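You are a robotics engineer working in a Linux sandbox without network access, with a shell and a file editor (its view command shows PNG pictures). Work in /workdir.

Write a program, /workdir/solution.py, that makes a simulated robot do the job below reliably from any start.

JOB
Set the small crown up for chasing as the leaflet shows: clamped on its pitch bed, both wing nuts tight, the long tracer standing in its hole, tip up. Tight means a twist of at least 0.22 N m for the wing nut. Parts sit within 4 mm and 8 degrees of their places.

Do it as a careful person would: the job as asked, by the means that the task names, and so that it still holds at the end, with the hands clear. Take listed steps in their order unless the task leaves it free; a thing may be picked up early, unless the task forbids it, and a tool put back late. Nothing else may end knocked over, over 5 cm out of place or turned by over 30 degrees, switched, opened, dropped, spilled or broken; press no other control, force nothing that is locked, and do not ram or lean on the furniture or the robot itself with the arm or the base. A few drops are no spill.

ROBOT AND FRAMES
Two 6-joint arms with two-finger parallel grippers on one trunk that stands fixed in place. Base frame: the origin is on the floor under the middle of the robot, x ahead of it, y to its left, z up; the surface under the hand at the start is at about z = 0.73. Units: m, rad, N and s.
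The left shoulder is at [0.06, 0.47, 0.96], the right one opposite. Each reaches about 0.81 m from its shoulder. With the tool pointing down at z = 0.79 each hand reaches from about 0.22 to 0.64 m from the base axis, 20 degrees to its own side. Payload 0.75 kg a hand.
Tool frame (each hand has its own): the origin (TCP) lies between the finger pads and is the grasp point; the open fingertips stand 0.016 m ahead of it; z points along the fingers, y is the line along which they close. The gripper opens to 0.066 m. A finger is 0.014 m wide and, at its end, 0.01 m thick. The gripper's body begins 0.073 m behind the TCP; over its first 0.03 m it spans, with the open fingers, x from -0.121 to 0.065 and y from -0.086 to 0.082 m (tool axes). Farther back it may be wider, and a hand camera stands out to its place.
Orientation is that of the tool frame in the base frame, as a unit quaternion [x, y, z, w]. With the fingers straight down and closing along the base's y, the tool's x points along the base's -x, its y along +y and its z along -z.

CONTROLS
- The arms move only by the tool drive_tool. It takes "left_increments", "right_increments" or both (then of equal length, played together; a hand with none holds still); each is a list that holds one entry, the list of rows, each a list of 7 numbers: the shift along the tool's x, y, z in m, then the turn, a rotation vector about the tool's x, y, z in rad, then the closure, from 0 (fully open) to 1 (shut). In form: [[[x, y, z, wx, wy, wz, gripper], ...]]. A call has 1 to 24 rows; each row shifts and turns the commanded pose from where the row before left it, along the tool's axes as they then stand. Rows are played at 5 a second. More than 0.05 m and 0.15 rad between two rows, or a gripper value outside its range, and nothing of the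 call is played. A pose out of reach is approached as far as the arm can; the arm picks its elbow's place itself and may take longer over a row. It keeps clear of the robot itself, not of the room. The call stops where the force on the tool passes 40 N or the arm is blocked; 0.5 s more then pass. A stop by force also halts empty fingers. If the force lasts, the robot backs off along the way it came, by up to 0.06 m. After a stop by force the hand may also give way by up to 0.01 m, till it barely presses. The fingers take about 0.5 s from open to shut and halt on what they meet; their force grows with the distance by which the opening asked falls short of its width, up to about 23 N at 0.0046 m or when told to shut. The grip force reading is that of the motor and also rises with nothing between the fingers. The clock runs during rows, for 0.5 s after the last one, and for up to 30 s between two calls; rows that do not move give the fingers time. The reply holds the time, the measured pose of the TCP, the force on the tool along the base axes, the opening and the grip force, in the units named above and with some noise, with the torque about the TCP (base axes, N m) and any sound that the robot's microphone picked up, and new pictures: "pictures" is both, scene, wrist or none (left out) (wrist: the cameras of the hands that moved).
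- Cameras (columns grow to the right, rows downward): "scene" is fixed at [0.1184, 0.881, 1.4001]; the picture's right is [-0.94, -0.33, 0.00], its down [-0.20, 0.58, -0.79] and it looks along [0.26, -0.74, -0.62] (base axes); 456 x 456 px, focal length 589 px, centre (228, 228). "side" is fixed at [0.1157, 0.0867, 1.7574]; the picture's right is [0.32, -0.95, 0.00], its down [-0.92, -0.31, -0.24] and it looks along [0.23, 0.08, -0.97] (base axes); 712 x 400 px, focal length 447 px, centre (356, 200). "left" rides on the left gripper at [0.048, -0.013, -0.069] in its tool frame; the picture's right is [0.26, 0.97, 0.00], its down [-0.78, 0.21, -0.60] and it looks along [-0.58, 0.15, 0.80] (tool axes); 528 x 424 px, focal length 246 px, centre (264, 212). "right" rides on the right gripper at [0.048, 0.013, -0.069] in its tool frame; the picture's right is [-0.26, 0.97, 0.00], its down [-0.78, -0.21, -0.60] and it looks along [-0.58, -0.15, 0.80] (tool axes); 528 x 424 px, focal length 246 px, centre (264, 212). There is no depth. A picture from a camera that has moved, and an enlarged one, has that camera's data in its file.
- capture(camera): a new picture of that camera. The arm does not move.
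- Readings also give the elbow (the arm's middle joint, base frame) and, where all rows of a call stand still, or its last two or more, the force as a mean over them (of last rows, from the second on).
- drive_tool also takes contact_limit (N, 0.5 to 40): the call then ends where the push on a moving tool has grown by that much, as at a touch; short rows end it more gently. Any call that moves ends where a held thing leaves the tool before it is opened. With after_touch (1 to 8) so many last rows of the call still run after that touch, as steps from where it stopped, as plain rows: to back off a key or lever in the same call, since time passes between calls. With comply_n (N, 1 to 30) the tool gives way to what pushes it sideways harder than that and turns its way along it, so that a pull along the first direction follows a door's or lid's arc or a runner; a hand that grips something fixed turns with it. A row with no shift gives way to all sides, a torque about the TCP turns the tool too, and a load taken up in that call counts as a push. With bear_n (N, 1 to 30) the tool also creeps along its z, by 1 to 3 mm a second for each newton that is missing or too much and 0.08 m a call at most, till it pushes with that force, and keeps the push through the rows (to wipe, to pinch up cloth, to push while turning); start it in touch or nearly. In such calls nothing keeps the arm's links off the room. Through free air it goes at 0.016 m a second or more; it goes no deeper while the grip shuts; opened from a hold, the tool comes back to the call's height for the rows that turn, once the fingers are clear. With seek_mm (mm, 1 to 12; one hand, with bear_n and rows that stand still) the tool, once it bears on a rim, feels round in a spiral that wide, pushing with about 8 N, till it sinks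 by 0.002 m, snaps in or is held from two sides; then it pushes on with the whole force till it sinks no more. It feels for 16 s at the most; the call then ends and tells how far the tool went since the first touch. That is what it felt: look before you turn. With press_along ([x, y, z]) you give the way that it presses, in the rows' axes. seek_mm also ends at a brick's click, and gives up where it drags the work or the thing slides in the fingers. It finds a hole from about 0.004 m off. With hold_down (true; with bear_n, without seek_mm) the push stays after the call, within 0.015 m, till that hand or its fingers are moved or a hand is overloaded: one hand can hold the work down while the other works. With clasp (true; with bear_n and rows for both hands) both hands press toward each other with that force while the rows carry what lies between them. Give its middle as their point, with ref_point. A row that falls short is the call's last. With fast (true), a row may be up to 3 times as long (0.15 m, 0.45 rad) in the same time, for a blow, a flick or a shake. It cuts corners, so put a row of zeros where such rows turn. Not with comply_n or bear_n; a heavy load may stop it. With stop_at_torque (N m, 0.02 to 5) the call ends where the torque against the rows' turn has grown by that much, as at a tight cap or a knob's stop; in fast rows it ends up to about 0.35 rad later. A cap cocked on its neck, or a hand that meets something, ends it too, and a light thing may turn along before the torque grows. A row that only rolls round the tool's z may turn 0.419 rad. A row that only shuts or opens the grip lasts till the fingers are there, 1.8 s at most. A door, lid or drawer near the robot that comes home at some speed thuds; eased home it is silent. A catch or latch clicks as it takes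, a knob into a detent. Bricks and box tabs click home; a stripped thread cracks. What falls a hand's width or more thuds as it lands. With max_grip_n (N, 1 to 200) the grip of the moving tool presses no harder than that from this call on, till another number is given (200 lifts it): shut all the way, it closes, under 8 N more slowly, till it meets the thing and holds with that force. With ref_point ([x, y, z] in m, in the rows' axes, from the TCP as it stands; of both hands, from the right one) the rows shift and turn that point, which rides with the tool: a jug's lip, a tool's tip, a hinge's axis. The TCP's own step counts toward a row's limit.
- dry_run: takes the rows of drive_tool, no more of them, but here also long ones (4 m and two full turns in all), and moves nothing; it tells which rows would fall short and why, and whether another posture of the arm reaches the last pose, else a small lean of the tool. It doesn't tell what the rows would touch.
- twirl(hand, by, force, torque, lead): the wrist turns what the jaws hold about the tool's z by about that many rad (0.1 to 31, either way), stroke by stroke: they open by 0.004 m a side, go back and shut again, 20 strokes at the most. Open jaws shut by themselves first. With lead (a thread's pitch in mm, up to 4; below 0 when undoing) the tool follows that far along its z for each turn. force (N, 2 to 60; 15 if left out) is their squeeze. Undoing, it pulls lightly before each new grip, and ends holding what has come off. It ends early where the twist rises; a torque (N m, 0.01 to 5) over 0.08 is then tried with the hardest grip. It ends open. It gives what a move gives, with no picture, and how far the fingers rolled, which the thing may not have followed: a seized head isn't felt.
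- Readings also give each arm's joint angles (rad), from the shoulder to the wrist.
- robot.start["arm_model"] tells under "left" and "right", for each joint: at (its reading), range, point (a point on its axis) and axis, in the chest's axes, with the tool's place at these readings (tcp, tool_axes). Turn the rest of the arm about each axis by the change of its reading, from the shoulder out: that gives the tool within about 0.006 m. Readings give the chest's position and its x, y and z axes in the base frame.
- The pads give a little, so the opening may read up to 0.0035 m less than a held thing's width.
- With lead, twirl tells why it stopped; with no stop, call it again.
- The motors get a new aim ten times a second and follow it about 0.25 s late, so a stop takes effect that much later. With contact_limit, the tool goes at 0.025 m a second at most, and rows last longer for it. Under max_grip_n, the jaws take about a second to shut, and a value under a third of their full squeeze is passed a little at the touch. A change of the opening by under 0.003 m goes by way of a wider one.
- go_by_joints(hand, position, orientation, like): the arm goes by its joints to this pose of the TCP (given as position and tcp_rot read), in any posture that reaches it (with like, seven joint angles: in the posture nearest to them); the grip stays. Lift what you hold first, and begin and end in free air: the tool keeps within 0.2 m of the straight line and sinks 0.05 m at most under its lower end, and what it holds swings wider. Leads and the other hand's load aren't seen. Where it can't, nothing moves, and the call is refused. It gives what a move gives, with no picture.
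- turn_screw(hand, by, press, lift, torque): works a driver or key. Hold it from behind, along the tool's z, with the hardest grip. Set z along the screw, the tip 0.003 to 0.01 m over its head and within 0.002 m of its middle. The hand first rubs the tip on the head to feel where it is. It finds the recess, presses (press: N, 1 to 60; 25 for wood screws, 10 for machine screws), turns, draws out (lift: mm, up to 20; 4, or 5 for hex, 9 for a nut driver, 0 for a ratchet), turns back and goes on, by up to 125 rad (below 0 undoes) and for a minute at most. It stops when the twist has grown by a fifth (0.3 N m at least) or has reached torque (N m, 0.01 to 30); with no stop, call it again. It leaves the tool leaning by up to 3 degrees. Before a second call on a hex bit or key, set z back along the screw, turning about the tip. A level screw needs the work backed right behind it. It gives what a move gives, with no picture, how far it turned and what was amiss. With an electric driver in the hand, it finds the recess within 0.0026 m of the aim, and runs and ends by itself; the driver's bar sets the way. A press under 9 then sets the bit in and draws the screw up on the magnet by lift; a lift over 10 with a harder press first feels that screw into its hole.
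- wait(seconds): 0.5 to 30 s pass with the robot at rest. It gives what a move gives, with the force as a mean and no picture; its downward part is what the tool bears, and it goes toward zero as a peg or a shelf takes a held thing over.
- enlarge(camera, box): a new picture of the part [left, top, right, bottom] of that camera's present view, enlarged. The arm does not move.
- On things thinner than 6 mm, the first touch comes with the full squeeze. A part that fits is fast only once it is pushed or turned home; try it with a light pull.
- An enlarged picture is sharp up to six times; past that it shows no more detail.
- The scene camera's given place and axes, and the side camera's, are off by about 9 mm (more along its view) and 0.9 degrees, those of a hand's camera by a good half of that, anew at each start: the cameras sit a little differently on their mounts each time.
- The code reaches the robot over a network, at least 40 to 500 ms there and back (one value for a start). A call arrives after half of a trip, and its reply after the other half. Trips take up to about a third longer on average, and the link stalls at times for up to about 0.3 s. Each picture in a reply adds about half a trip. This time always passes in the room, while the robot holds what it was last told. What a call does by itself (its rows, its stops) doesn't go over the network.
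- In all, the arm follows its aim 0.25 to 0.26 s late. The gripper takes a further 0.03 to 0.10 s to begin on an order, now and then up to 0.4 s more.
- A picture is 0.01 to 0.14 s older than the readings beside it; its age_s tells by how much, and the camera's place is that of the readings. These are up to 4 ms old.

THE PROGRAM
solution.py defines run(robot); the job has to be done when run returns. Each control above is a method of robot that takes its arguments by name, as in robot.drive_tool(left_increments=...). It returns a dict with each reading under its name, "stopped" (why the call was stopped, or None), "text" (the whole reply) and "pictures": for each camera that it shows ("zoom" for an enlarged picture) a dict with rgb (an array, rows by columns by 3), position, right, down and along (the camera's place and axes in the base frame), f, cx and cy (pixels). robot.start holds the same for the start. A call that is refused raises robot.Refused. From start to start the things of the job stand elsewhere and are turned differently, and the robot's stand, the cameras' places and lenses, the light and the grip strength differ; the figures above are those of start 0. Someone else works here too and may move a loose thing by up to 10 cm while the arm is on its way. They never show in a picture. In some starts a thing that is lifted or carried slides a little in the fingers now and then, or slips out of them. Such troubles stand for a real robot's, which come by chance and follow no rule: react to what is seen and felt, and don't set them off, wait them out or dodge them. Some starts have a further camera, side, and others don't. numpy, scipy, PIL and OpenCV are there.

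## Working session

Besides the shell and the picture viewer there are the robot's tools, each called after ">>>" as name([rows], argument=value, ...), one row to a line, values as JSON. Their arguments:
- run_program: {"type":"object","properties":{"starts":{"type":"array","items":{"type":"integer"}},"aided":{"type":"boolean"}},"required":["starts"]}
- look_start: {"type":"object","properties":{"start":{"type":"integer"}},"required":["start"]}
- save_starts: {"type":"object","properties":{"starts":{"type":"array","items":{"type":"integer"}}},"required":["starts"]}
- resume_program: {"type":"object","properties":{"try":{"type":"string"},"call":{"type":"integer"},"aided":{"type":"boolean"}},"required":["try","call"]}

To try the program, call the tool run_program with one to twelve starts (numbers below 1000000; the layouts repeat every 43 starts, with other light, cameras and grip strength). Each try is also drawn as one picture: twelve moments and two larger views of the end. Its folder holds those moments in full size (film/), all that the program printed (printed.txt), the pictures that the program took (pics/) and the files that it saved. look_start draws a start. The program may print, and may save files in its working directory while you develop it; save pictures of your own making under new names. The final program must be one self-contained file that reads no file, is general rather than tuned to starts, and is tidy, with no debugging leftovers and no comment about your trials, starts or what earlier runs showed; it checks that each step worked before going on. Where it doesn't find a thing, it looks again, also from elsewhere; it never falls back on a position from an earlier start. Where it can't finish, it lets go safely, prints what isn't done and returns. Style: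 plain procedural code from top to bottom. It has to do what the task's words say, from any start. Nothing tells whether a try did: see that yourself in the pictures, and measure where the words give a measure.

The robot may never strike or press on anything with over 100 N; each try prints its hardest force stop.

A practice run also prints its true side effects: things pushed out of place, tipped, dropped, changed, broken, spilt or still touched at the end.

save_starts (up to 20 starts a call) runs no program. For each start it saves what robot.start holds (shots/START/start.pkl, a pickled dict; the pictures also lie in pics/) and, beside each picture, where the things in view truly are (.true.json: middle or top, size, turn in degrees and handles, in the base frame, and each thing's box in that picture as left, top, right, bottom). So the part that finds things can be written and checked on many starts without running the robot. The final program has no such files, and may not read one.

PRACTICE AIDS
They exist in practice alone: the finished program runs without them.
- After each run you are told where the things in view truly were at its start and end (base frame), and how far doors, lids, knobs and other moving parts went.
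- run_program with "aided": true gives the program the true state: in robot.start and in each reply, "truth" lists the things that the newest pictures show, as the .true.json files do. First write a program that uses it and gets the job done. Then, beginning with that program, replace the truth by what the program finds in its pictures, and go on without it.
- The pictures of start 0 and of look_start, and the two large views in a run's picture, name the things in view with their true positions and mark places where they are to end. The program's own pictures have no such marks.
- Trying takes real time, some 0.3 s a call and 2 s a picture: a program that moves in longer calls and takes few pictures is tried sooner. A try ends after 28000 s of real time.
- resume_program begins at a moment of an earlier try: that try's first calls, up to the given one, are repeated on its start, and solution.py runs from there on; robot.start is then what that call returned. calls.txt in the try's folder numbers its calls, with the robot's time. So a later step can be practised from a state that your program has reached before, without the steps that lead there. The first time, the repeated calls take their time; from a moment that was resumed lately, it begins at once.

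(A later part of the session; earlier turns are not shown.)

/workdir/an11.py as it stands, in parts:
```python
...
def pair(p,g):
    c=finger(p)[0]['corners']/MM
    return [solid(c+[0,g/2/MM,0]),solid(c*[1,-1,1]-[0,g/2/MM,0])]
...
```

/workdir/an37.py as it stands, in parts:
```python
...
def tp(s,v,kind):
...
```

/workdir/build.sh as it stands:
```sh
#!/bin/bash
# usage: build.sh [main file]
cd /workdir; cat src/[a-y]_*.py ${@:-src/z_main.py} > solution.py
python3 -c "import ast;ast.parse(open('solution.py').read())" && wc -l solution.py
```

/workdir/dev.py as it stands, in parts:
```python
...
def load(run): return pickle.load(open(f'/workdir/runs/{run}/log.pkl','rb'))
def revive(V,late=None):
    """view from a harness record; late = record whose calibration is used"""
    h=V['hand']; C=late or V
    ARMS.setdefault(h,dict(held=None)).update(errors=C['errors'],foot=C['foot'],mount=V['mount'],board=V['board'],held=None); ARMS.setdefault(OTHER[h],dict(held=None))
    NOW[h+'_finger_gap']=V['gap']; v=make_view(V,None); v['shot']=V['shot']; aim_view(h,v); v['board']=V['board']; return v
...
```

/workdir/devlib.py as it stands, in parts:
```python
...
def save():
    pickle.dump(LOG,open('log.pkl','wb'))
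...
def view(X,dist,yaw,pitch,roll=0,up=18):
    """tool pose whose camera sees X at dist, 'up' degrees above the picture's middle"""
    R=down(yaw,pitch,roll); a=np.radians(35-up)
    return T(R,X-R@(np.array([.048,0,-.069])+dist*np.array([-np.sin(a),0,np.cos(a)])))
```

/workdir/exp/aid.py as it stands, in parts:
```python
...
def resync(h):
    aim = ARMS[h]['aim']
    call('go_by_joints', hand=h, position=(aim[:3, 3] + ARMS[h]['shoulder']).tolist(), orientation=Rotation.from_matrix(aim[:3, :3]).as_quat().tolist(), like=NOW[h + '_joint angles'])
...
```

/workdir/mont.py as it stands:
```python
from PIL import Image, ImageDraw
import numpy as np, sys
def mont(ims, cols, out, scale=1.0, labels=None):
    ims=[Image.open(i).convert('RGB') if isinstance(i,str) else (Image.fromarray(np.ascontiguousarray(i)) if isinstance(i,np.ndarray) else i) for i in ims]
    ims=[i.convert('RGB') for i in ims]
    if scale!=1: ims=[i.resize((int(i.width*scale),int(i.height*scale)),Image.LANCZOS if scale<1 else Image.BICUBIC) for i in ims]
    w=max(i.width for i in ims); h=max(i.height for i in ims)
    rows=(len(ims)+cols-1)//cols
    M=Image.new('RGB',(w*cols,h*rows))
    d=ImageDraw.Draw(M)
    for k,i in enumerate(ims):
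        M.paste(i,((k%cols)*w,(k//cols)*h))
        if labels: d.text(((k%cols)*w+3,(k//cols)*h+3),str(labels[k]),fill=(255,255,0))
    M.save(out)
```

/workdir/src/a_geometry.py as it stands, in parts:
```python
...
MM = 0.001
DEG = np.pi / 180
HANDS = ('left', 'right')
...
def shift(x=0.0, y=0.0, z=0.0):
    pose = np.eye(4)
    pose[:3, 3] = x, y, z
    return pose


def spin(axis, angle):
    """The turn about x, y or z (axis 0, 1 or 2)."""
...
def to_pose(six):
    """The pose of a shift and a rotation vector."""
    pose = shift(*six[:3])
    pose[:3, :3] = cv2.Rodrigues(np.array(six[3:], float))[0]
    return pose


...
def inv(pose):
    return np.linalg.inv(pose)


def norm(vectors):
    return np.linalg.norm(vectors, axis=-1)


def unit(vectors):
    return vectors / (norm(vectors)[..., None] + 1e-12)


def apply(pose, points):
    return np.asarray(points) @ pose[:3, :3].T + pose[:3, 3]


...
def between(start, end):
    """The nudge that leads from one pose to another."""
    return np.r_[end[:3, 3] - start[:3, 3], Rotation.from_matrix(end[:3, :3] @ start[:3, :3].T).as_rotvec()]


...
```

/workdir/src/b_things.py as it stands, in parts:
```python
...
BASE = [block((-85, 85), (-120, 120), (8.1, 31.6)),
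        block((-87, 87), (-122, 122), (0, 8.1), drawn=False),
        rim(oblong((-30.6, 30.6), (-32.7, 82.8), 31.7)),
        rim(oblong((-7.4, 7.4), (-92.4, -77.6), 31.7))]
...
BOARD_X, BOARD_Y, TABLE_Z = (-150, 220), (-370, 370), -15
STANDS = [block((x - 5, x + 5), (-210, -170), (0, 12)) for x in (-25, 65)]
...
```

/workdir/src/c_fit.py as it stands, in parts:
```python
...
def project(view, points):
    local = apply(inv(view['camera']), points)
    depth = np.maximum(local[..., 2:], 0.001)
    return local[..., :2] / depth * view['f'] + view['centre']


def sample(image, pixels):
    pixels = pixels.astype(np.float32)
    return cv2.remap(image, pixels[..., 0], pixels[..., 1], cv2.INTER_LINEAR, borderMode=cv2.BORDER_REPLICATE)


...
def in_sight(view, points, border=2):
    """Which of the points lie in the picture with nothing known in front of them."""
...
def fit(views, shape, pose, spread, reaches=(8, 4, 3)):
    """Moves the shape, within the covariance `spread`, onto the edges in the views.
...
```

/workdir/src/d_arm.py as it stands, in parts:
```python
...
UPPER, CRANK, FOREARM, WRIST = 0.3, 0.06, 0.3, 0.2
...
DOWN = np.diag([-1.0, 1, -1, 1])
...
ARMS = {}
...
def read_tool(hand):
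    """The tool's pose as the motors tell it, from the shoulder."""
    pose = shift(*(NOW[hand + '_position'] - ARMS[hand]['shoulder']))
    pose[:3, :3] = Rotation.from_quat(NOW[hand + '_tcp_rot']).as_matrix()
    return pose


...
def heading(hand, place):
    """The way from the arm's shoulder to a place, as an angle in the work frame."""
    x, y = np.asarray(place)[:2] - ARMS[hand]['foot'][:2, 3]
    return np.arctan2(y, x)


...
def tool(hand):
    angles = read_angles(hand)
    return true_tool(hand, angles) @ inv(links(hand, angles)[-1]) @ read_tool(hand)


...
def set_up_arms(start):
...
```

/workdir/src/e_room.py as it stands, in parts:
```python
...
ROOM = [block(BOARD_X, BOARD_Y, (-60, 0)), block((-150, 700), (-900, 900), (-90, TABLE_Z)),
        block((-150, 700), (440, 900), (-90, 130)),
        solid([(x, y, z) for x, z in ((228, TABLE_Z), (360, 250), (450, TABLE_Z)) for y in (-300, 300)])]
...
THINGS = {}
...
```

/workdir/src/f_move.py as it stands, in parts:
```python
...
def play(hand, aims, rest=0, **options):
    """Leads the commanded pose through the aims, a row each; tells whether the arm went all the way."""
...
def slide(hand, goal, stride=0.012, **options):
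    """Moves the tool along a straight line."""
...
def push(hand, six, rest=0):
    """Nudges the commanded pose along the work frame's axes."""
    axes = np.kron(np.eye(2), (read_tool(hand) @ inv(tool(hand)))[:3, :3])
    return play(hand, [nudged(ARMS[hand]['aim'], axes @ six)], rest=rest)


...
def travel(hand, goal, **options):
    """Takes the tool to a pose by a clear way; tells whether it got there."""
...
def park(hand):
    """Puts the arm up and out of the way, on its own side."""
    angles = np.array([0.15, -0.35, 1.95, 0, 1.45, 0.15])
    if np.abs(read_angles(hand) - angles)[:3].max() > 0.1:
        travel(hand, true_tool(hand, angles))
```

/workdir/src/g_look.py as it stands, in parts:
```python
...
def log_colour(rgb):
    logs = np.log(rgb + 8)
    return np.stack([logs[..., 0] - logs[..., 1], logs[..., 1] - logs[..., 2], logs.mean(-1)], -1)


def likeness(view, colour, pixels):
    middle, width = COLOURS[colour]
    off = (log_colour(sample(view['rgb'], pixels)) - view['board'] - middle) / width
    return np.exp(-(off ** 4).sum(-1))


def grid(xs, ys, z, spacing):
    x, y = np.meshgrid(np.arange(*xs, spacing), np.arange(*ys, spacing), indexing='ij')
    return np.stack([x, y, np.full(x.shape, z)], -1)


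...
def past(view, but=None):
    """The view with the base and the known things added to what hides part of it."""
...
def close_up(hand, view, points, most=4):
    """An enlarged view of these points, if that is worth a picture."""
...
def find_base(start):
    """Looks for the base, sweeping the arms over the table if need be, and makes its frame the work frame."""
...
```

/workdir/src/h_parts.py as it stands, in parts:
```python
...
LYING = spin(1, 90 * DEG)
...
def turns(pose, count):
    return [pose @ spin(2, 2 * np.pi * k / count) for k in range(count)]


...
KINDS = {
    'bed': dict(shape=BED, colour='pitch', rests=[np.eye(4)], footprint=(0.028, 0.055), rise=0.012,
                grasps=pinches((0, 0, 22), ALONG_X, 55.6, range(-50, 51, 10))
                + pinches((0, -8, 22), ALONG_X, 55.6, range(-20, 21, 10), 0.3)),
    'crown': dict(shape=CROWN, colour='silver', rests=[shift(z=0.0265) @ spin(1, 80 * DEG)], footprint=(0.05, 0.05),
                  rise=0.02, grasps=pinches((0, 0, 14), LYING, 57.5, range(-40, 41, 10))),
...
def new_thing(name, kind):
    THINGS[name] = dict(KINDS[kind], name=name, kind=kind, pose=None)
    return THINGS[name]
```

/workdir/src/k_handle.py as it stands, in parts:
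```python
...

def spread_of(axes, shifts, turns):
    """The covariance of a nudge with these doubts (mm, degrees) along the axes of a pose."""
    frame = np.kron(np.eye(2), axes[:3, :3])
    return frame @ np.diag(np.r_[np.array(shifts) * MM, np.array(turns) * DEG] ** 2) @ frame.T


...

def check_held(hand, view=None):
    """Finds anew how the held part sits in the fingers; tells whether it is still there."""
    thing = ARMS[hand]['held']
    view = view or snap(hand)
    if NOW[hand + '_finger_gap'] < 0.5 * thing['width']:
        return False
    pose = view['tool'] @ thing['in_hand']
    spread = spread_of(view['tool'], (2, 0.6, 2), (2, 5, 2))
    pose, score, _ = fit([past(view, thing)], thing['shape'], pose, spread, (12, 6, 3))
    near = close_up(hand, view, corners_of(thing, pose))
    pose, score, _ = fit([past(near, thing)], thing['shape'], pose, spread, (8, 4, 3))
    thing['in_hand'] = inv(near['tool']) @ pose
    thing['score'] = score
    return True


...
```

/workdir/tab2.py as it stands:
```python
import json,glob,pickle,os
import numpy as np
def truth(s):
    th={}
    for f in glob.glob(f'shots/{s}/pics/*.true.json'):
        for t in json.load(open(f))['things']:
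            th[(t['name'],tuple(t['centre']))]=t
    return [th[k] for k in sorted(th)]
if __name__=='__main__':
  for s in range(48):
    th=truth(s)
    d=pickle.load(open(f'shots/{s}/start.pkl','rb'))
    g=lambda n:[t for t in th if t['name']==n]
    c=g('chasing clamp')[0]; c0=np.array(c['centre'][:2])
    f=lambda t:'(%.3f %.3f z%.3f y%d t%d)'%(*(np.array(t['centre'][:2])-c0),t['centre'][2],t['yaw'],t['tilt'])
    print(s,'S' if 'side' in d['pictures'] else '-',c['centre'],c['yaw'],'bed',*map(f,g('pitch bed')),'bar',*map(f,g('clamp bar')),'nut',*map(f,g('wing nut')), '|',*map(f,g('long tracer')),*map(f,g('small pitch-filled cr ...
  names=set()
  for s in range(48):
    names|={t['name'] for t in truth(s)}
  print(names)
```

View /workdir/pics/m.png

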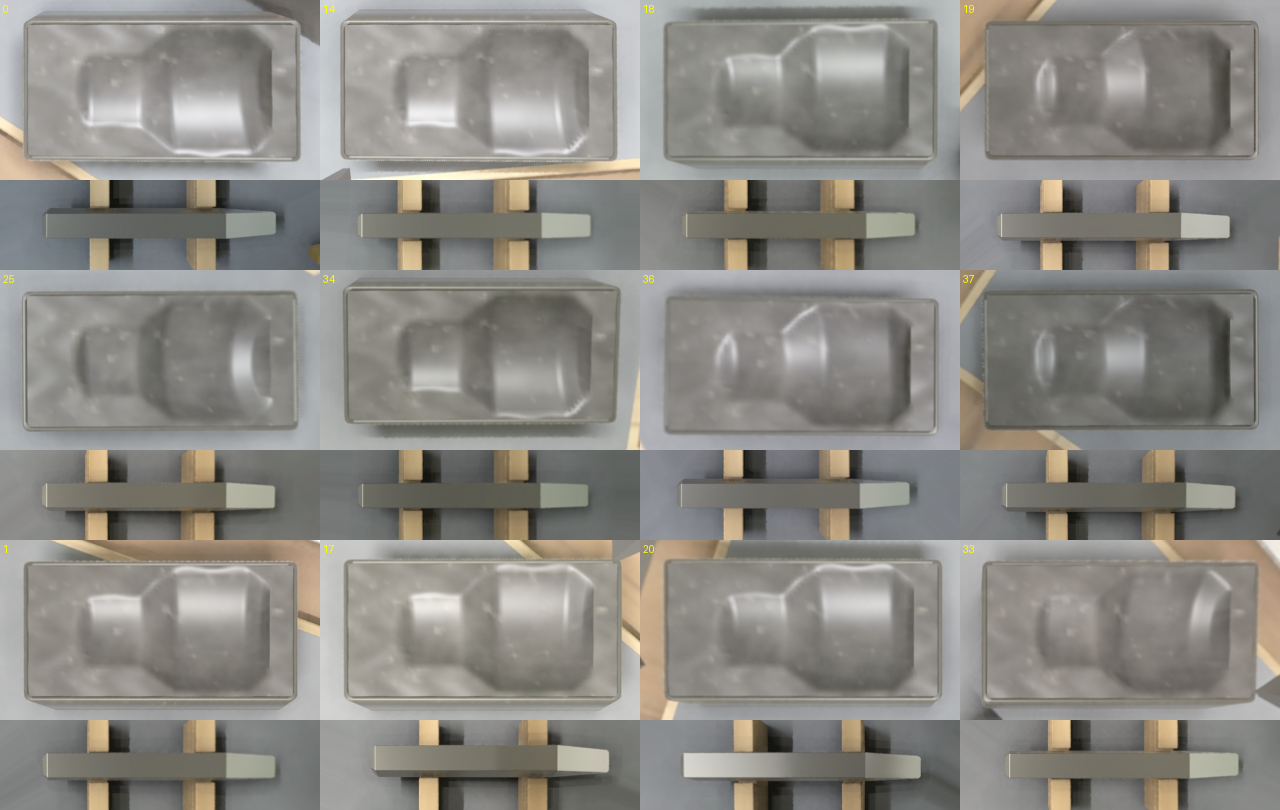

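```bash
cd /workdir && cat > src/i_find.py <<'EOF'


# ---------------------------------------------------------------- finding the loose parts

def spread_of(axes, shifts, turns):
    """The covariance of a nudge with these doubts (mm, degrees) along the axes of a pose."""
    frame = np.kron(np.eye(2), axes[:3, :3])
    return frame @ np.diag(np.r_[np.array(shifts) * MM, np.array(turns) * DEG] ** 2) @ frame.T


def corners_of(thing, pose):
    return apply(pose, np.vstack([part['corners'] for part in thing['shape']]))


def middle_of(thing, pose):
    return apply(pose, thing['middle'])


def paint(size, outlines):
    """The mask of the convex hulls of these sets of pixels."""
    mask = np.zeros(size, np.uint8)
    for pixels in outlines:
        cv2.fillConvexPoly(mask, cv2.convexHull(np.round(np.clip(pixels, -1e5, 1e5) * 8).astype(np.int32)), 1, shift=3)
    return mask


def solids_at(shape, pose):
    return [apply(pose, part['corners']) for part in shape if part['faces'] is not None]


def colour_map(view, colour):
    """For each pixel: 1 where it has the colour, -1 where it has not, and 0 where the fingers are."""
    if colour not in view:
        size = view['rgb'].shape[:2]
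        fingers = [project(view, corners) for shape, pose in view['hiding'][:2] for corners in solids_at(shape, pose)]
        free = 1 - cv2.dilate(paint(size, fingers), np.ones((5, 5)))
        view[colour] = ((2 * likeness(view, colour, np.mgrid[:size[1], :size[0]].T) - 1) * free).astype(np.float32)
    return view[colour]


def stencil(outlines, rim_width):
    """Weights that sum a colour map over these outlines (px round their middle) less a rim round them."""
    half = int(max(np.abs(pixels).max() for pixels in outlines)) + rim_width + 2
    inside = paint((2 * half + 1,) * 2, [pixels + half for pixels in outlines])
    around = cv2.dilate(inside, cv2.getStructuringElement(cv2.MORPH_ELLIPSE, (2 * rim_width + 1,) * 2)) - inside
    return np.float32(0.62 * inside / inside.sum() - 0.38 * around / around.sum())


def spot(view, thing, spacing=0.003):
    """The places where the view shows the part's colour in about its outline, each with its vote, best first."""
    plane = grid((-0.24, 0.3), (-0.52, 0.45), middle_of(thing, thing['rests'][0])[2], spacing)
    pixels = project(view, plane).astype(np.float32)
    alike = cv2.remap(colour_map(view, thing['colour']), pixels[..., 0], pixels[..., 1], cv2.INTER_LINEAR)
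    alike *= unit(view['camera'][:3, 3] - plane)[..., 2] > 0.55
    for other in THINGS.values():
        if other is not thing and other['pose'] is not None and other['kind'] == thing['kind']:
            alike[norm(pixels - project(view, middle_of(other, other['pose']))) < 0.08 * view['f']] = -1
    votes = np.full(alike.shape, -1.0)
    for rest in thing['rests']:
        for pose in turns(np.eye(4), 24):
            outlines = [(corners - middle_of(thing, pose @ rest))[:, 1::-1] / spacing
                        for corners in solids_at(thing['shape'], pose @ rest)]
            votes = np.maximum(votes, cv2.filter2D(alike, -1, stencil(outlines, 3), borderType=cv2.BORDER_CONSTANT))
    places = []
    while votes.max() > 0.3 and len(places) < 4:
        places.append((votes.max(), plane.reshape(-1, 3)[votes.argmax()]))
        votes[norm(plane - places[-1][1]) < 0.05] = -1
    return places


def ground(points):
    """The height of the table, the board, the base or a stand under each point."""
    heights = np.full(len(points), TABLE_Z * MM)
    for part in [ROOM[0], BASE[0], *STANDS]:
        low, high = part['corners'].min(0), part['corners'].max(0)
        under = ((points > low) & (points < high))[:, :2].all(1)
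        heights[under] = np.maximum(heights[under], high[2])
    return heights


def on_ray(view, thing, pose, pixel):
    """The pose slid, at its height, till the part's middle shows at this pixel."""
    middle, camera = middle_of(thing, pose), view['camera']
    ray = camera[:3, :3] @ np.r_[(pixel - view['centre']) / view['f'], 1]
    return shift(*(camera[:3, 3] + ray * (middle[2] - camera[2, 3]) / ray[2] - middle)) @ pose


def proposals(view, thing, place):
    """The ways in which the part may lie near this place that best fill its colour in the view."""
    pixel, alike = project(view, place), colour_map(view, thing['colour'])
    scale = view['f'] / norm(place - view['camera'][:3, 3])
    levels = np.unique(ground(place + grid((-1, 1.1), (-1, 1.1), 0, 0.1).reshape(-1, 3) * (thing['size'] + 0.01)))
    found = []
    for level in levels[np.r_[True, np.diff(levels) > 0.007]]:
        for rest in thing['rests']:
            for pose in turns(shift(z=level), 36):
                pose = on_ray(view, thing, pose @ rest, pixel)
                weights = stencil([project(view, corners) - pixel for corners in solids_at(thing['shape'], pose)],
                                  int(0.005 * scale) + 1)
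                reach = int(0.016 * scale)
                corner = np.round(pixel).astype(int) - len(weights) // 2 - reach
                window = cv2.warpAffine(alike, np.c_[np.eye(2), -corner], (len(weights) + 2 * reach,) * 2)
                _, vote, _, best = cv2.minMaxLoc(cv2.matchTemplate(window, weights, cv2.TM_CCORR))
                pose = on_ray(view, thing, pose, np.round(pixel) + best - reach)
                if ground(middle_of(thing, pose)[None])[0] <= level + 0.007 or thing['size'] > 0.03:
                    found.append((vote, pose))
    return [pose for _, pose in sorted(found, key=lambda pair: -pair[0])[:16]]


def colour_share(view, thing, pose):
    """How much of what the view shows of the part in this pose has the part's colour."""
    points = apply(pose, thing['inner'])
    points = points[in_sight(view, points)]
    return likeness(view, thing['colour'], project(view, points)[None]).mean() if len(points) > 10 else 0.0


def match(view, thing, pose, spread, reaches):
    """Fits the part in the view; returns how well its edges and its colour agree, and its pose."""
    seen = past(view, thing)
    pose, edges, _ = fit([seen], thing['shape'], pose, spread, reaches)
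    return edges * min(1, 0.2 + 2 * colour_share(seen, thing, pose)), pose


def shade(view, pose, points):
    """The log brightness at these points of a part (mm), and which of them are in sight."""
    points = apply(pose, np.array(points) * MM)
    return log_colour(sample(view['rgb'], project(view, points)[None]))[0, :, 2], in_sight(view, points)


def hollow_sign(view, pose):
    """How much more the shading varies where the bed's hollow should be wide than at the same place turned round."""
    varies = []
    for way in (1, -1):
        rows = [shade(view, pose, [(x, way * y, 29.7) for x in range(-22, 23, 2)]) for y in range(14, 43, 2)]
        shades, seen = np.array(rows).swapaxes(0, 1)
        flat = np.median(shade(view, pose, [(x, way * 49, 29.7) for x in range(-22, 23, 2)])[0])
        outer = np.abs(np.arange(-22, 23, 2)) > 16
        telling = (outer | (np.arange(14, 43, 2)[:, None] > 36)) & (seen > 0)
        varies.append(np.abs(shades - flat)[telling].mean() if telling.sum() > 30 else np.nan)
    return np.nan_to_num(np.log(varies[0] / varies[1]))


def tip_sign(view, pose):
    """How much more the tracer lightens where its tip should begin than at the same place turned round."""
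    near = apply(inv(pose), view['camera'][:3, 3])
    face = 4.5 * np.sign(near[:2]) * (np.abs(near[:2]) == np.abs(near[:2]).max())
    steps = []
    for way in (1, -1):
        shades, seen = shade(view, pose, [(*face * (1 - (z > 26) * 0.25), way * z) for z in (19, 21, 23, 29, 31, 33)])
        steps.append(abs(shades[3:].mean() - shades[:3].mean()) if seen.all() else 0.0)
    return 4 * (steps[0] - steps[1])


def study(hand, view, thing, place):
    """Finds how the part lies near this place, from a close view; returns how sure that is, and its pose."""
    loose = spread_of(np.eye(4), (4, 4, 4), (5, 5, 6))
    fits = sorted((match(view, thing, pose, loose, (8, 4, 3)) for pose in proposals(view, thing, place)),
                  key=lambda pair: -pair[0])
    if not fits or fits[0][0] < 0.3:
        return 0.0, None
    near = close_up(hand, view, corners_of(thing, fits[0][1]))
    score, pose = max((match(near, thing, pose, loose, (12, 6, 4, 3)) for _, pose in fits[:6]), key=lambda pair: pair[0])
    return score, pose
EOF
python3 - <<'EOF'
s=open('/workdir/src/k_handle.py').read()
a=s.index('def spread_of'); b=s.index('def check_held')
s=s[:a]+s[b:]
open('/workdir/src/k_handle.py','w').write(s)
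s=open('/workdir/src/h_parts.py').read()
s=s.replace("""    THINGS[name] = dict(KINDS[kind], name=name, kind=kind, pose=None)
    return THINGS[name]""","""    shape = KINDS[kind]['shape']
    corners = np.vstack([part['corners'] for part in shape])
    middle = (corners.min(0) + corners.max(0)) / 2
    inner = grid((-0.083, 0.083), (-0.055, 0.055), 0, 0.002).reshape(-1, 1, 3) + np.arange(-48, 48, 2)[:, None] * (0, 0, MM)
    inner = inner.reshape(-1, 3)[((inner > corners.min(0)) & (inner < corners.max(0))).all(-1).ravel()]
    depth = np.min([(inner @ part['faces'][:, :3].T + part['faces'][:, 3]).max(1) for part in shape
                    if part['faces'] is not None], 0)
    inner = inner[depth < -0.0008]
    THINGS[name] = dict(KINDS[kind], name=name, kind=kind, pose=None, middle=middle, size=norm(corners - middle).max(),
                        inner=inner[::len(inner) // 300 + 1])
    return THINGS[name]""")
s=s.replace("rests=[shift(z=0.0265) @ spin(1, 80 * DEG)]","rests=[shift(z=0.0265) @ spin(1, 80 * DEG), shift(z=0.035) @ LYING]")
open('/workdir/src/h_parts.py','w').write(s)
EOF
cat > an38.py <<'EOF'
from dev import *
from an37 import tp,S
import time
for s in S if len(sys.argv)<2 else map(int,sys.argv[1:]):
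    L,V=load('029_start%d'%s); THINGS.clear()
    sv=[v for v in V if v.get('tag')=='survey']
    ws=[revive(v) for v in sv]
    for kind in KINDS:
        t=new_thing(kind,kind); t0=time.time()
        T=[middle_of(t,p) for v in sv for p in tp(s,v,kind)]
        c=sorted([(vote,min(norm((p-x)[:2]) for x in T),k,p) for k,w in enumerate(ws) for vote,p in spot(w,t)],key=lambda a:-a[0])
        print(s,kind,' '.join('%.2f:%d%s'%(v,d*1e3,'' if d<.03 else str((p[:2]*1e3).astype(int))) for v,d,k,p in c[:7]),'%.1fs'%(time.time()-t0))
EOF
OMP_NUM_THREADS=1 python3 an38.py
```

```text
0 bed 0.47:16 0.43:8 1.1s
0 crown 0.69:3 0.69:7 0.59:582[ 252 -258] 0.55:223[114 407] 0.54:165[ -5 407] 0.53:330[264 116] 0.52:333[255 401] 1.9s
0 bar 0.51:4 0.45:3 0.35:48[ 168 -225] 0.32:53[  93 -156] 1.5s
0 nut 0.61:2 0.42:2 1.8s
0 tracer 0.59:6 0.51:26 0.47:566[-32 257] 0.47:299[147  14] 0.44:220[ 99 -66] 0.38:75[ 201 -318] 0.36:317[198  26] 1.1s
14 bed 0.46:12 0.45:17 1.1s
14 crown 0.62:5 0.61:7 0.57:219[108 407] 0.53:256[159 407] 0.52:543[ 231 -225] 0.51:335[255 404] 0.47:184[ 30 416] 1.8s
14 bar 0.71:1 0.63:4 0.43:50[  93 -228] 0.41:47[  90 -231] 0.39:52[  -8 -228] 0.35:55[ -11 -225] 1.4s
14 nut 0.31:5 0.30:2 1.7s
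14 tracer 0.56:2 0.49:7 0.45:564[-32 254] 0.42:346[93 59] 0.42:248[201 -45] 0.41:248[147 -36] 0.34:556[-53 239] 1.1s
18 bed 0.36:3 0.32:12 1.1s
18 crown 0.57:167[ -8 410] 0.53:187[ 54 407] 0.53:6 0.50:335[252 410] 0.50:285[195 407] 0.47:700[-176 -441] 0.42:650[-188 -387] 1.8s
18 bar 0.62:1 0.45:5 0.39:53[ 150 -180] 0.36:52[  60 -237] 0.34:54[  60 -240] 1.3s
18 nut 0.56:9 1.7s
18 tracer 0.57:2 0.49:8 0.43:312[-164 -378] 0.41:331[-164 -429] 0.41:271[ 96 -15] 0.40:328[96 41] 0.38:221[ 96 -66] 1.1s
19 bed 0.58:2 0.50:8 1.1s
19 crown 0.59:6 0.58:167[-11 410] 0.50:192[ 69 404] 0.47:298[213 404] 0.46:550[ 249 -222] 0.43:666[-170 -408] 0.42:344[264 407] 1.9s
19 bar 0.47:12 0.43:28 0.33:24 1.4s
19 nut 0.55:9 0.31:6 1.8s
19 tracer 0.58:2 0.50:8 0.45:526[186 239] 0.41:295[93  8] 0.41:315[-167 -378] 0.41:346[93 59] 0.39:533[141 248] 1.1s
25 bed 0.63:2 0.54:15 1.0s
25 crown 0.58:167[ -8 410] 0.56:6 0.51:188[ 57 407] 0.48:333[252 407] 0.48:280[189 407] 0.45:168[-179  152] 0.45:700[-176 -441] 1.8s
25 bar 0.84:1 0.49:50[ 129 -162] 0.48:52[129 -60] 0.38:2 1.5s
25 nut 0.41:13 1.7s
25 tracer 0.58:2 0.52:346[96 59] 0.49:8 0.49:295[96  8] 0.43:310[-164 -372] 0.41:551[129 266] 0.41:602[123 317] 1.2s
34 bed 0.43:342[-227  242] 0.42:5 0.42:4 0.40:340[-227  293] 1.1s
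34 crown 0.60:170[-11 413] 0.55:216[ 96 413] 0.52:9 0.49:182[ 45 407] 0.45:661[-173 -402] 0.44:731[-170 -475] 0.44:299[255 194] 1.9s
34 bar 0.81:0 0.58:51[  42 -222] 0.58:21 0.49:53[ -11 -312] 0.43:72[  48 -201] 0.38:33[  -2 -294] 1.4s
34 nut 0.58:14 0.36:4 0.34:2 1.8s
34 tracer 0.59:2 0.50:6 0.49:300[-164 -318] 0.42:557[147 272] 0.40:310[-164 -369] 0.39:499[285 191] 0.38:704[-11 404] 1.1s
36 bed 0.49:2 0.44:2 1.1s
36 crown 0.69:7 0.59:169[-14 413] 0.54:187[ 54 407] 0.50:412[258 -39] 0.50:287[198 407] 0.49:306[264 206] 0.47:333[252 407] 1.9s
36 bar 0.66:3 0.52:3 0.43:54[ 156 -189] 0.38:48[  57 -162] 1.4s
36 nut 0.57:6 0.52:6 0.50:3 0.45:8 0.38:4 0.31:10 1.8s
36 tracer 0.58:2 0.47:8 0.43:564[ 63 275] 0.42:325[-164 -414] 0.40:348[-164 -465] 0.40:698[249 404] 0.39:703[ -8 404] 1.2s
37 bed 0.61:1 0.60:3 1.2s
37 crown 0.60:6 0.57:167[ -8 410] 0.54:557[ 234 -240] 0.48:271[180 404] 0.48:178[ 42 404] 0.47:333[252 407] 0.42:515[ 237 -189] 2.1s
37 bar 0.63:1 0.44:9 0.44:51[ -26 -216] 0.44:51[ -23 -318] 0.37:60[ -35 -207] 1.5s
37 nut 0.45:1 0.31:3 2.0s
37 tracer 0.58:2 0.53:340[96 53] 0.52:8 0.50:280[96 -6] 0.48:224[ 96 -63] 0.41:594[168 308] 0.39:620[150 335] 1.3s
1 bed 0.46:389[-203  146] 0.42:13 0.40:387[-203   92] 0.38:398[-203  197] 0.35:3 1.3s
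1 crown 0.53:6 0.53:167[-11 410] 0.51:181[ 48 404] 0.50:332[252 404] 0.49:278[189 404] 0.47:516[ 243 -186] 0.44:244[126 425] 2.1s
1 bar 0.83:1 0.81:2 0.48:53[ -59 -204] 0.48:50[ -56 -204] 0.47:50[  15 -276] 0.45:48[  12 -276] 1.4s
1 nut 0.52:3 0.35:2 1.7s
1 tracer 0.58:2 0.47:265[ 96 -21] 0.44:7 0.43:718[-80 401] 0.42:343[96 56] 0.40:384[165  98] 0.39:215[ 96 -72] 1.1s
17 bed 0.54:8 0.51:2 0.32:407[-224  155] 1.1s
17 crown 0.49:6 0.49:333[252 407] 0.48:273[180 407] 0.46:549[ 237 -228] 0.45:180[-56 425] 0.43:272[159 431] 0.41:672[-170 -414] 1.8s
17 bar 0.70:8 0.58:28 0.47:44[  66 -360] 0.44:58[ 168 -360] 0.41:23 0.35:79[ 189 -354] 1.3s
17 nut 0.49:7 1.7s
17 tracer 0.59:9 0.50:14 0.40:312[-161 -387] 0.38:731[249 437] 0.38:521[165 236] 0.38:340[-161 -453] 0.37:577[192 290] 1.0s
20 bed 0.59:4 0.53:1 1.0s
20 crown 0.54:7 0.53:164[ -8 407] 0.50:332[252 404] 0.50:276[186 404] 0.49:176[ 42 401] 0.47:241[117 428] 0.44:569[ 261 -237] 1.9s
20 bar 0.71:2 0.47:53[  42 -351] 0.40:55[ -65 -354] 1.3s
20 nut 0.38:2 1.6s
20 tracer 0.59:6 0.52:11 0.44:351[-164 -472] 0.44:606[ 93 320] 0.43:599[102 314] 0.40:623[144 338] 0.40:718[-80 401] 1.0s
33 bed 0.49:407[-224  233] 0.49:18 0.48:391[-224  173] 0.48:5 0.46:11 1.0s
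33 crown 0.58:167[ -8 410] 0.54:6 0.50:194[ 72 404] 0.49:333[252 407] 0.46:290[201 407] 0.45:728[-170 -472] 0.44:657[-167 -399] 1.9s
33 bar 0.52:5 0.40:1 0.36:52[ 183 -165] 0.33:54[135 -69] 1.1s
33 nut 0.56:1 0.47:2 0.35:4 1.3s
33 tracer 0.57:6 0.49:11 0.45:305[-161 -363] 0.43:374[138  89] 0.41:322[-161 -414] 0.40:349[-161 -472] 0.39:409[177 122] 0.9s
```

```bash
cd /workdir && cat > an39.py <<'EOF'
from dev import *
from an37 import tp,S
import dev,time
def err(t,pose,T):
    best=None
    for P in T:
        sy={'bed':[np.eye(4),spin(2,np.pi)],'bar':[np.eye(4),spin(2,np.pi)],'nut':[np.eye(4),spin(2,np.pi)]}.get(t['kind'])
        d=(middle_of(t,pose)-middle_of(t,P))*1e3
        a=min(norm(between(P@x,pose)[3:]) for x in sy)/DEG if sy else np.arccos(np.clip(P[:3,2]@pose[:3,2],-1,1))/DEG
        if best is None or norm(d)<norm(best[0]): best=(d,a,P)
    return best
if __name__=='__main__':
 for s in S if len(sys.argv)<3 else map(int,sys.argv[2:]):
    L,V=load('029_start%d'%s); THINGS.clear()
    for k,v in enumerate(V):
        tag=v.get('tag','')
        if tag in ('bed','crown','bar','nut1','nut2','tracer') and tag.rstrip('12') in sys.argv[1]:
            kind=tag.rstrip('12'); t=new_thing(kind,kind); w=revive(v); z=revive(V[k+1]) if k+1<len(V) and V[k+1].get('tag')==tag+' zoom' else w
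            dev.close_up=lambda *a:z
            T=tp(s,v,kind); t0=time.time(); txt=''
            for vote,p in spot(w,t)[:3]:
                if norm((p-middle_of(t,v['things'][tag]))[:2])>.06: continue
                sc,pose=study(v['hand'],w,t,p)
                if pose is None: txt+=' | %.2f none'%vote; continue
                d,a,P=err(t,pose,T)
                txt+=' | v%.2f s%.2f c%.2f %s %.0fdeg'%(vote,sc,colour_share(z,t,pose),d.round(1),a)
                if kind=='bed': txt+=' sign %.2f'%(hollow_sign(z,pose)*np.sign(pose[:3,1]@P[:3,1]))
                if kind=='tracer': txt+=' sign %.2f'%(tip_sign(z,pose)*np.sign(pose[:3,2]@P[:3,2]))
            print(s,tag,txt,'%.1fs'%(time.time()-t0))
EOF
export OMP_NUM_THREADS=1; (python3 an39.py nut > o1.txt &  python3 an39.py bed,crown,bar,tracer > o2.txt; wait); cat o1.txt; sort -k2,2 -s o2.txt
```

```text
0 nut1  0.5s
0 nut2  | v0.32 s0.74 c0.61 [ 2.2 -0.8  1.8] 1deg 1.7s
14 nut1  | v0.32 s0.74 c0.71 [-0.8  0.2  0.5] 1deg 1.5s
14 nut2  0.4s
18 nut1  0.5s
18 nut2  | v0.47 s0.64 c0.84 [-0.6 -0.8 -0.5] 8deg 1.7s
19 nut1  0.4s
19 nut2  | v0.46 s0.70 c0.83 [-3.2 -1.1 -0.4] 8deg 1.6s
25 nut1  0.5s
25 nut2  | v0.43 s0.73 c0.71 [-0.6 -0.2 -0.2] 5deg 1.7s
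34 nut1  | v0.47 s0.63 c0.82 [-1.4 -0.9 -1.4] 8deg 1.8s
34 nut2  0.5s
36 nut1  0.4s
36 nut2  0.4s
37 nut1  | v0.48 s0.01 c0.00 [-12.3  -9.5  -0.4] 2deg 1.5s
37 nut2  | v0.35 s0.74 c0.66 [-0.2  0.3  0.2] 1deg 1.9s
1 nut1  | v0.35 s0.73 c0.66 [0.2 0.4 0.6] 1deg 2.0s
1 nut2  | v0.59 s0.01 c0.00 [  2.6 -13.1  -0.7] 4deg 1.4s
17 nut1  0.4s
17 nut2  0.5s
20 nut1  | v0.36 s0.68 c0.67 [0.7 0.  1.9] 1deg 1.8s
20 nut2  | v0.41 s0.69 c0.73 [0.3 0.2 0.2] 1deg 1.5s
33 nut1  | v0.40 s0.70 c0.72 [2.4 1.1 1. ] 1deg 2.0s
33 nut2  | v0.43 s0.73 c0.60 [3.2 1.8 2.4] 0deg 1.6s
0 bar  | v0.48 s0.77 c0.90 [ 0.7  0.8 -1.6] 13deg | v0.40 s0.69 c0.82 [-17.6  11.8  10.4] 9deg | v0.32 s0.70 c0.82 [ 28.5 -22.9   7. ] 9deg 6.9s
14 bar  | v0.65 s0.84 c0.95 [-0.8 -1.1 -1.8] 9deg | v0.45 s0.76 c0.89 [-32.2   0.8  -1.6] 8deg | v0.39 s0.61 c0.80 [34.5 -2.9 -4.1] 8deg 5.0s
18 bar  | v0.54 s0.83 c0.94 [ 1.3 -0.7 -2.7] 4deg | v0.40 s0.78 c0.95 [-27.1 -20.9  -2.5] 4deg | v0.36 s0.55 c0.75 [35.8 23.9 -3.5] 4deg 6.4s
19 bar  | v0.51 s0.82 c0.96 [-1.5  2.2 -5. ] 3deg | v0.42 s0.79 c0.97 [-16.8 -17.3  -6.7] 3deg 3.9s
25 bar  | v0.84 s0.84 c0.94 [ 0.2 -0.8 -0.7] 1deg | v0.54 s0.75 c0.90 [  3.7 -35.   -7.5] 10deg | v0.52 s0.62 c0.82 [ 2.3 33.7 -7.2] 10deg 7.7s
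34 bar  | v0.79 s0.81 c0.94 [-1.  -1.3 -4.2] 6deg | v0.51 s0.75 c0.94 [15.9 24.9 -5.1] 13deg | v0.49 s0.71 c0.87 [-20.2 -38.2  -9.6] 13deg 4.8s
36 bar  | v0.72 s0.79 c0.89 [-0.7 -0.2 -2.2] 5deg | v0.43 s0.73 c0.88 [-33.3   6.9  -0.5] 6deg | v0.39 s0.62 c0.76 [33.7 -6.8 -7. ] 5deg 6.6s
37 bar  | v0.65 s0.73 c0.90 [-1.3 -8.9  6. ] 11deg | v0.52 s0.72 c0.89 [  1.8 -16.6  -4.4] 5deg 2.7s
1 bar  | v0.77 s0.79 c0.93 [-0.1  0.8 -0.6] 0deg | v0.45 s0.72 c0.87 [-24.   25.   -3.5] 0deg | v0.43 s0.69 c0.85 [ 27.3 -24.2  -3.8] 0deg 5.5s
17 bar  | v0.66 s0.75 c0.90 [-1.5  4.8 -2.9] 7deg | v0.50 s0.78 c0.90 [-20.6   4.5  -3.5] 6deg 3.5s
20 bar  | v0.52 s0.82 c0.83 [ 1.3  0.4 -0.3] 1deg | v0.39 s0.66 c0.80 [36.2  3.9 -4.5] 7deg | v0.37 s0.79 c0.94 [-30.    0.4  -5.3] 7deg 3.8s
33 bar  | v0.49 s0.82 c0.95 [ 2.9  1.5 -1.6] 6deg | v0.40 s0.58 c0.79 [ 18.  -33.6  -2. ] 6deg | v0.38 s0.77 c0.97 [-10.1  32.1  -3. ] 5deg 6.5s
0 bed  0.3s
14 bed  0.3s
18 bed  | v0.31 s0.71 c0.64 [ 4.   1.2 -4.4] 6deg sign 1.71 1.2s
19 bed  | v0.53 s0.77 c0.72 [-2.   1.9 -4.1] 2deg sign 2.03 1.4s
25 bed  | v0.58 s0.67 c0.73 [ 3.8  2.2 -3.3] 3deg sign 0.91 1.0s
34 bed  | v0.36 s0.75 c0.64 [ 0.   1.7 -4.6] 7deg sign 1.43 1.3s
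36 bed  | v0.46 s0.63 c0.65 [-3.3  1.5 -2.8] 1deg sign 1.98 1.4s
37 bed  | v0.54 s0.58 c0.75 [ 9.8  8.  -5.4] 5deg sign 0.55 1.4s
1 bed  | v0.34 s0.80 c0.62 [ 0.9  0.1 -3.7] 2deg sign 1.56 1.0s
17 bed  | v0.37 s0.79 c0.61 [ 1.   0.6 -3. ] 2deg sign 1.44 1.4s
20 bed  | v0.43 s0.74 c0.67 [ 3.9  2.  -5.6] 5deg sign 1.65 1.2s
33 bed  | v0.49 s0.74 c0.71 [ 1.6 -0.5 -1.2] 2deg sign 1.50 1.2s
0 crown  | v0.78 s0.52 c0.81 [-0.   1.8 -1. ] 7deg 2.3s
14 crown  | v0.66 s0.57 c0.80 [0.8 1.5 0. ] 2deg 2.3s
18 crown  | v0.59 s0.50 c0.72 [ 0.9  0.8 -0. ] 2deg 2.4s
19 crown  | v0.63 s0.49 c0.71 [-1.5  1.4 -0.3] 7deg 2.4s
25 crown  | v0.65 s0.52 c0.74 [1.9 0.7 0.3] 2deg 2.2s
34 crown  | v0.60 s0.47 c0.70 [-1.9  1.6 -0.5] 7deg 2.4s
36 crown  | v0.77 s0.39 c0.86 [-2.7  1.  -2.2] 5deg 2.3s
37 crown  | v0.71 s0.52 c0.79 [ 0.2  0.5 -0.9] 2deg 1.5s
1 crown  | v0.58 s0.52 c0.72 [ 1.   1.9 -0.9] 7deg 1.8s
17 crown  | v0.53 s0.54 c0.65 [0.6 0.7 0.1] 2deg 2.0s
20 crown  | v0.66 s0.48 c0.77 [ 1.5  1.3 -0.5] 1deg 1.9s
33 crown  | v0.64 s0.51 c0.71 [-0.9  0.7 -0.6] 2deg 1.9s
0 tracer  | v0.67 s0.73 c0.91 [ 1.6 -1.  -0.2] 1deg sign 2.06 1.5s
14 tracer  | v0.59 s0.71 c0.93 [-0.  -1.9 -4.3] 1deg sign 2.22 1.4s
18 tracer  | v0.60 s0.68 c0.91 [-0.9 -1.2 -0.8] 1deg sign 2.29 1.3s
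19 tracer  | v0.61 s0.78 c0.90 [-2.9 -1.7 -1.4] 1deg sign 2.33 1.3s
25 tracer  | v0.61 s0.70 c0.92 [ 0.1 -0.4 -4.2] 1deg sign 2.56 1.4s
34 tracer  | v0.56 s0.66 c0.90 [-0.2 -1.2 -5. ] 1deg sign 2.23 1.3s
36 tracer  | v0.63 s0.72 c0.90 [-2.6 -1.2 -1.2] 1deg sign 2.15 1.2s
37 tracer  | v0.64 s0.73 c0.89 [-0.6  0.3 -0.6] 0deg sign 2.66 1.0s
1 tracer  | v0.55 s0.70 c0.92 [ 0.   1.3 -5.1] 2deg sign 2.08 1.4s
17 tracer  | v0.65 s0.71 c0.90 [ 4.7  4.3 -1.1] 3deg sign 2.66 1.0s
20 tracer  | v0.51 s0.78 c0.65 [-0.1 -0.2  0. ] 3deg sign 0.60 1.3s
33 tracer  | v0.59 s0.72 c0.90 [2.2 0.8 0.3] 2deg sign 2.22 1.1s
```

```bash
cd /workdir && cat > an40.py <<'EOF'
from dev import *
from an37 import tp,S
import dev
ims=[];lab=[];C={k:[] for k in ('nut','table','bar','board','bed','tracer','crown')}
for s in S:
    L,V=load('029_start%d'%s); THINGS.clear()
    for k,v in enumerate(V):
        tag=v.get('tag','')
        if tag.endswith('zoom') or tag=='bar':
            kind=tag.split()[0].rstrip('12'); t=new_thing(kind,kind); w=revive(v)
            T=tp(s,v,kind)
            if not T: continue
            if kind=='nut': T=[P@x for P in T for x in ([np.eye(4)] if P[2,2]>.5 else [shift(z=.011)@spin(2,a)@shift(z=-.011) for a in (0,)])]
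            P,sc,_=max((fit([w],t['shape'],P,spread_of(np.eye(4),(3,3,1),(2,2,3)),(16,8,4,3)) for P in T),key=lambda r:r[1])
            m=cv2.erode(paint(w['rgb'].shape[:2],[project(w,c) for c in solids_at(t['shape'],P)]),np.ones((5,5)))>0
            if sc>.5: c=log_colour(w['rgb'])[m]-w['board']; C[kind].append(c[::max(1,len(c)//500)])
            if kind=='nut': ims.append(np.vstack([v['rgb'],np.dstack([(colour_map(w,'brass')*127+128).astype(np.uint8)]*3)])); lab.append('%d %.2f'%(s,sc))
        if tag=='survey':
            w=revive(v)
            for name,pts in (('table',grid((-.1,.3),(-.55,-.42),-.015,.006)),('board',grid((-.14,-.1),(-.35,.35),0,.006))):
                pts=pts.reshape(-1,3); pts=pts[in_sight(w,pts)]
                if len(pts): C[name].append(log_colour(sample(w['rgb'],project(w,pts)[None]))[0]-w['board'])
pickle.dump(C,open('col.pkl','wb'))
im=np.zeros((500,1400,3),np.uint8)
for k,col in (('table',(200,100,50)),('bar',(255,255,255)),('nut',(255,255,0)),('board',(80,80,255)),('bed',(255,0,255)),('tracer',(0,255,0))):
    c=np.vstack(C[k]); print(k,np.percentile(c,[2,10,50,90,98],axis=0).T.round(2).tolist())
    for a,b,l in c[::max(1,len(c)//4000)]:
        im[np.clip(int(450-a*800),0,499),np.clip(int(60+b*400),0,699)]=col; im[np.clip(int(180-l*150),0,499),700+np.clip(int(60+b*400),0,699)]=col
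mont(ims[:14],7,'pics/m0.png',.38,labels=lab)
a=cv2.imread('pics/m0.png')[...,::-1]; W=min(a.shape[1],1400)
from PIL import Image; Image.fromarray(np.vstack([a[:,:W],im[:,:W]])).save('pics/m.png')
EOF
python3 an40.py
```

```text
table [[0.27, 0.28, 0.3, 0.31, 0.32], [0.33, 0.36, 0.39, 0.41, 0.43], [-0.36, -0.29, -0.15, -0.02, 0.06]]
bar [[0.16, 0.18, 0.21, 0.23, 0.26], [0.29, 0.33, 0.37, 0.4, 0.43], [-0.9, 0.1, 0.35, 0.47, 0.52]]
nut [[0.02, 0.16, 0.25, 0.41, 0.5], [0.07, 0.4, 0.85, 1.03, 1.37], [-2.34, -0.84, -0.19, 0.32, 0.66]]
board [[-0.02, -0.01, 0.0, 0.01, 0.06], [-0.01, -0.01, -0.0, 0.01, 0.08], [-0.26, -0.15, -0.02, 0.09, 0.15]]
bed [[0.0, 0.03, 0.05, 0.07, 0.08], [0.02, 0.04, 0.08, 0.11, 0.15], [-1.16, -0.91, -0.51, -0.15, 0.19]]
tracer [[-0.02, 0.01, 0.04, 0.05, 0.09], [0.07, 0.09, 0.12, 0.15, 0.18], [-0.51, -0.33, -0.25, 0.29, 0.4]]
```

View /workdir/pics/m.png

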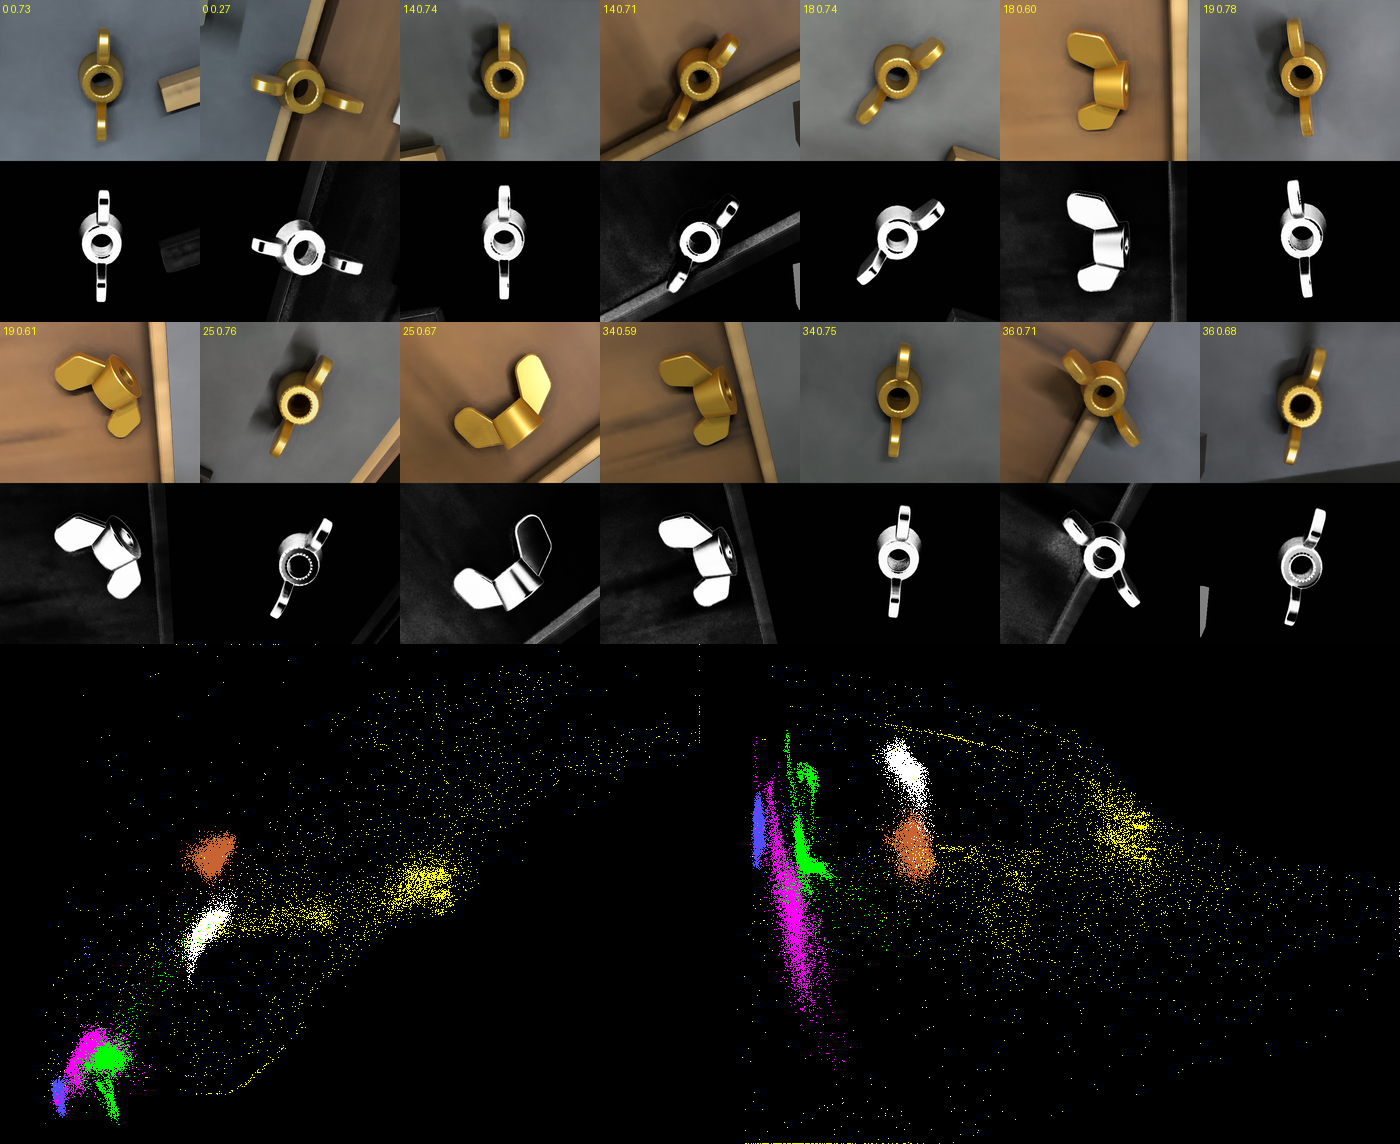

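```bash
cd /workdir && cat > exp/e17.py <<'EOF'
def wrist_push(h, point, lateral, down, yaw=0.):
    """lateral shift by swinging about the wrist, descent by shifting"""
    T = tool(h); R = (read_tool(h) @ inv(T))[:3, :3]
    arm_ = apply(T, point) - apply(T, (0, 0, -WRIST))
    J = np.array([np.cross(T[:3, k], arm_) for k in range(2)]).T
    w = np.linalg.lstsq(J[:2], lateral, rcond=None)[0]
    dz = (J @ w)[2]
    aim = ARMS[h]['aim'] @ shift(z=-WRIST) @ to_pose([0, 0, 0, w[0], w[1], yaw]) @ shift(z=WRIST)
    return play(h, [shift(*(R @ [0, 0, -max(down + dz, down / 2)])) @ aim])
def main(robot):
    set_up_arms(robot.start)
    for h in HANDS: resync(h)
    find_base(robot.start); h = 'right'; park('left')
    out = []
    def G(x, y, z, lean, roll):
        o = heading(h, (x, y)); return shift(x, y, z) @ spin(2, o) @ spin(1, -lean * DEG) @ spin(2, roll * DEG) @ DOWN
    GS = [(G(-.068, .046, .17, 0, 0), (0, 0, .02)), (G(.068, .046, .18, 22, 40), (0, 0, .02)), (G(0, -.085, .15, 50, 180), None), (G(0, -.2, .09, 0, -60), (-.034, 0, .01))]
    for rep in range(2):
      for mode in range(4):
        for g, (goal, point) in enumerate(GS):
            if point is None: point = apply(inv(goal), goal[:3, 3] - (0, 0, .047))
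            if not travel(h, shift(z=.045) @ goal): print('no travel', g); continue
            slide(h, shift(z=.021) @ goal, .008, rest=1)
            tr_ = []
            for k in range(14):
                e = apply(tool(h), point) - apply(goal, point); r = between(goal, tool(h))[3:]; tr_.append(np.r_[e, r] * 1e3)
                if e[2] < .0008: break
                step = np.clip(e[2], .0015, .003 if mode < 3 else .002)
                if mode == 0: push(h, np.r_[-.7 * e[:2], -step, -.5 * r])
                else: wrist_push(h, point, -(.7, 1., .8)[mode - 1] * e[:2], step, -.6 * r @ tool(h)[:3, 2])
            out.append((mode, g, np.array(tr_)))
    pickle.dump(out, open('desc.pkl', 'wb'))
EOF
./build.sh exp/harness.py exp/aid.py exp/e17.py
cat > an41.py <<'EOF'
import pickle,glob,sys,numpy as np
np.set_printoptions(precision=1,suppress=True,linewidth=220)
out=[o for f in sorted(glob.glob(f'runs/{sys.argv[1]}_*/desc.pkl')) for o in pickle.load(open(f,'rb'))]
for m in sorted({o[0] for o in out}):
    for g in sorted({o[1] for o in out}):
        T=[o[2] for o in out if o[0]==m and o[1]==g]
        if not T: continue
        A=np.vstack([t[t[:,2]<9] for t in T]); l=np.hypot(A[:,0],A[:,1])
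        print(m,g,len(T),'steps %.1f'%np.mean([len(t) for t in T]),'lat rms %.2f max %.1f'%(np.sqrt((l**2).mean()),l.max()),'rot rms',np.sqrt((A[:,3:]**2).mean(0)),'start',np.array([np.hypot(*t[0,:2]) for t in T]),'endz',np.array([t[-1,2] for t in T]))
EOF
```

```text
1401 solution.py
```

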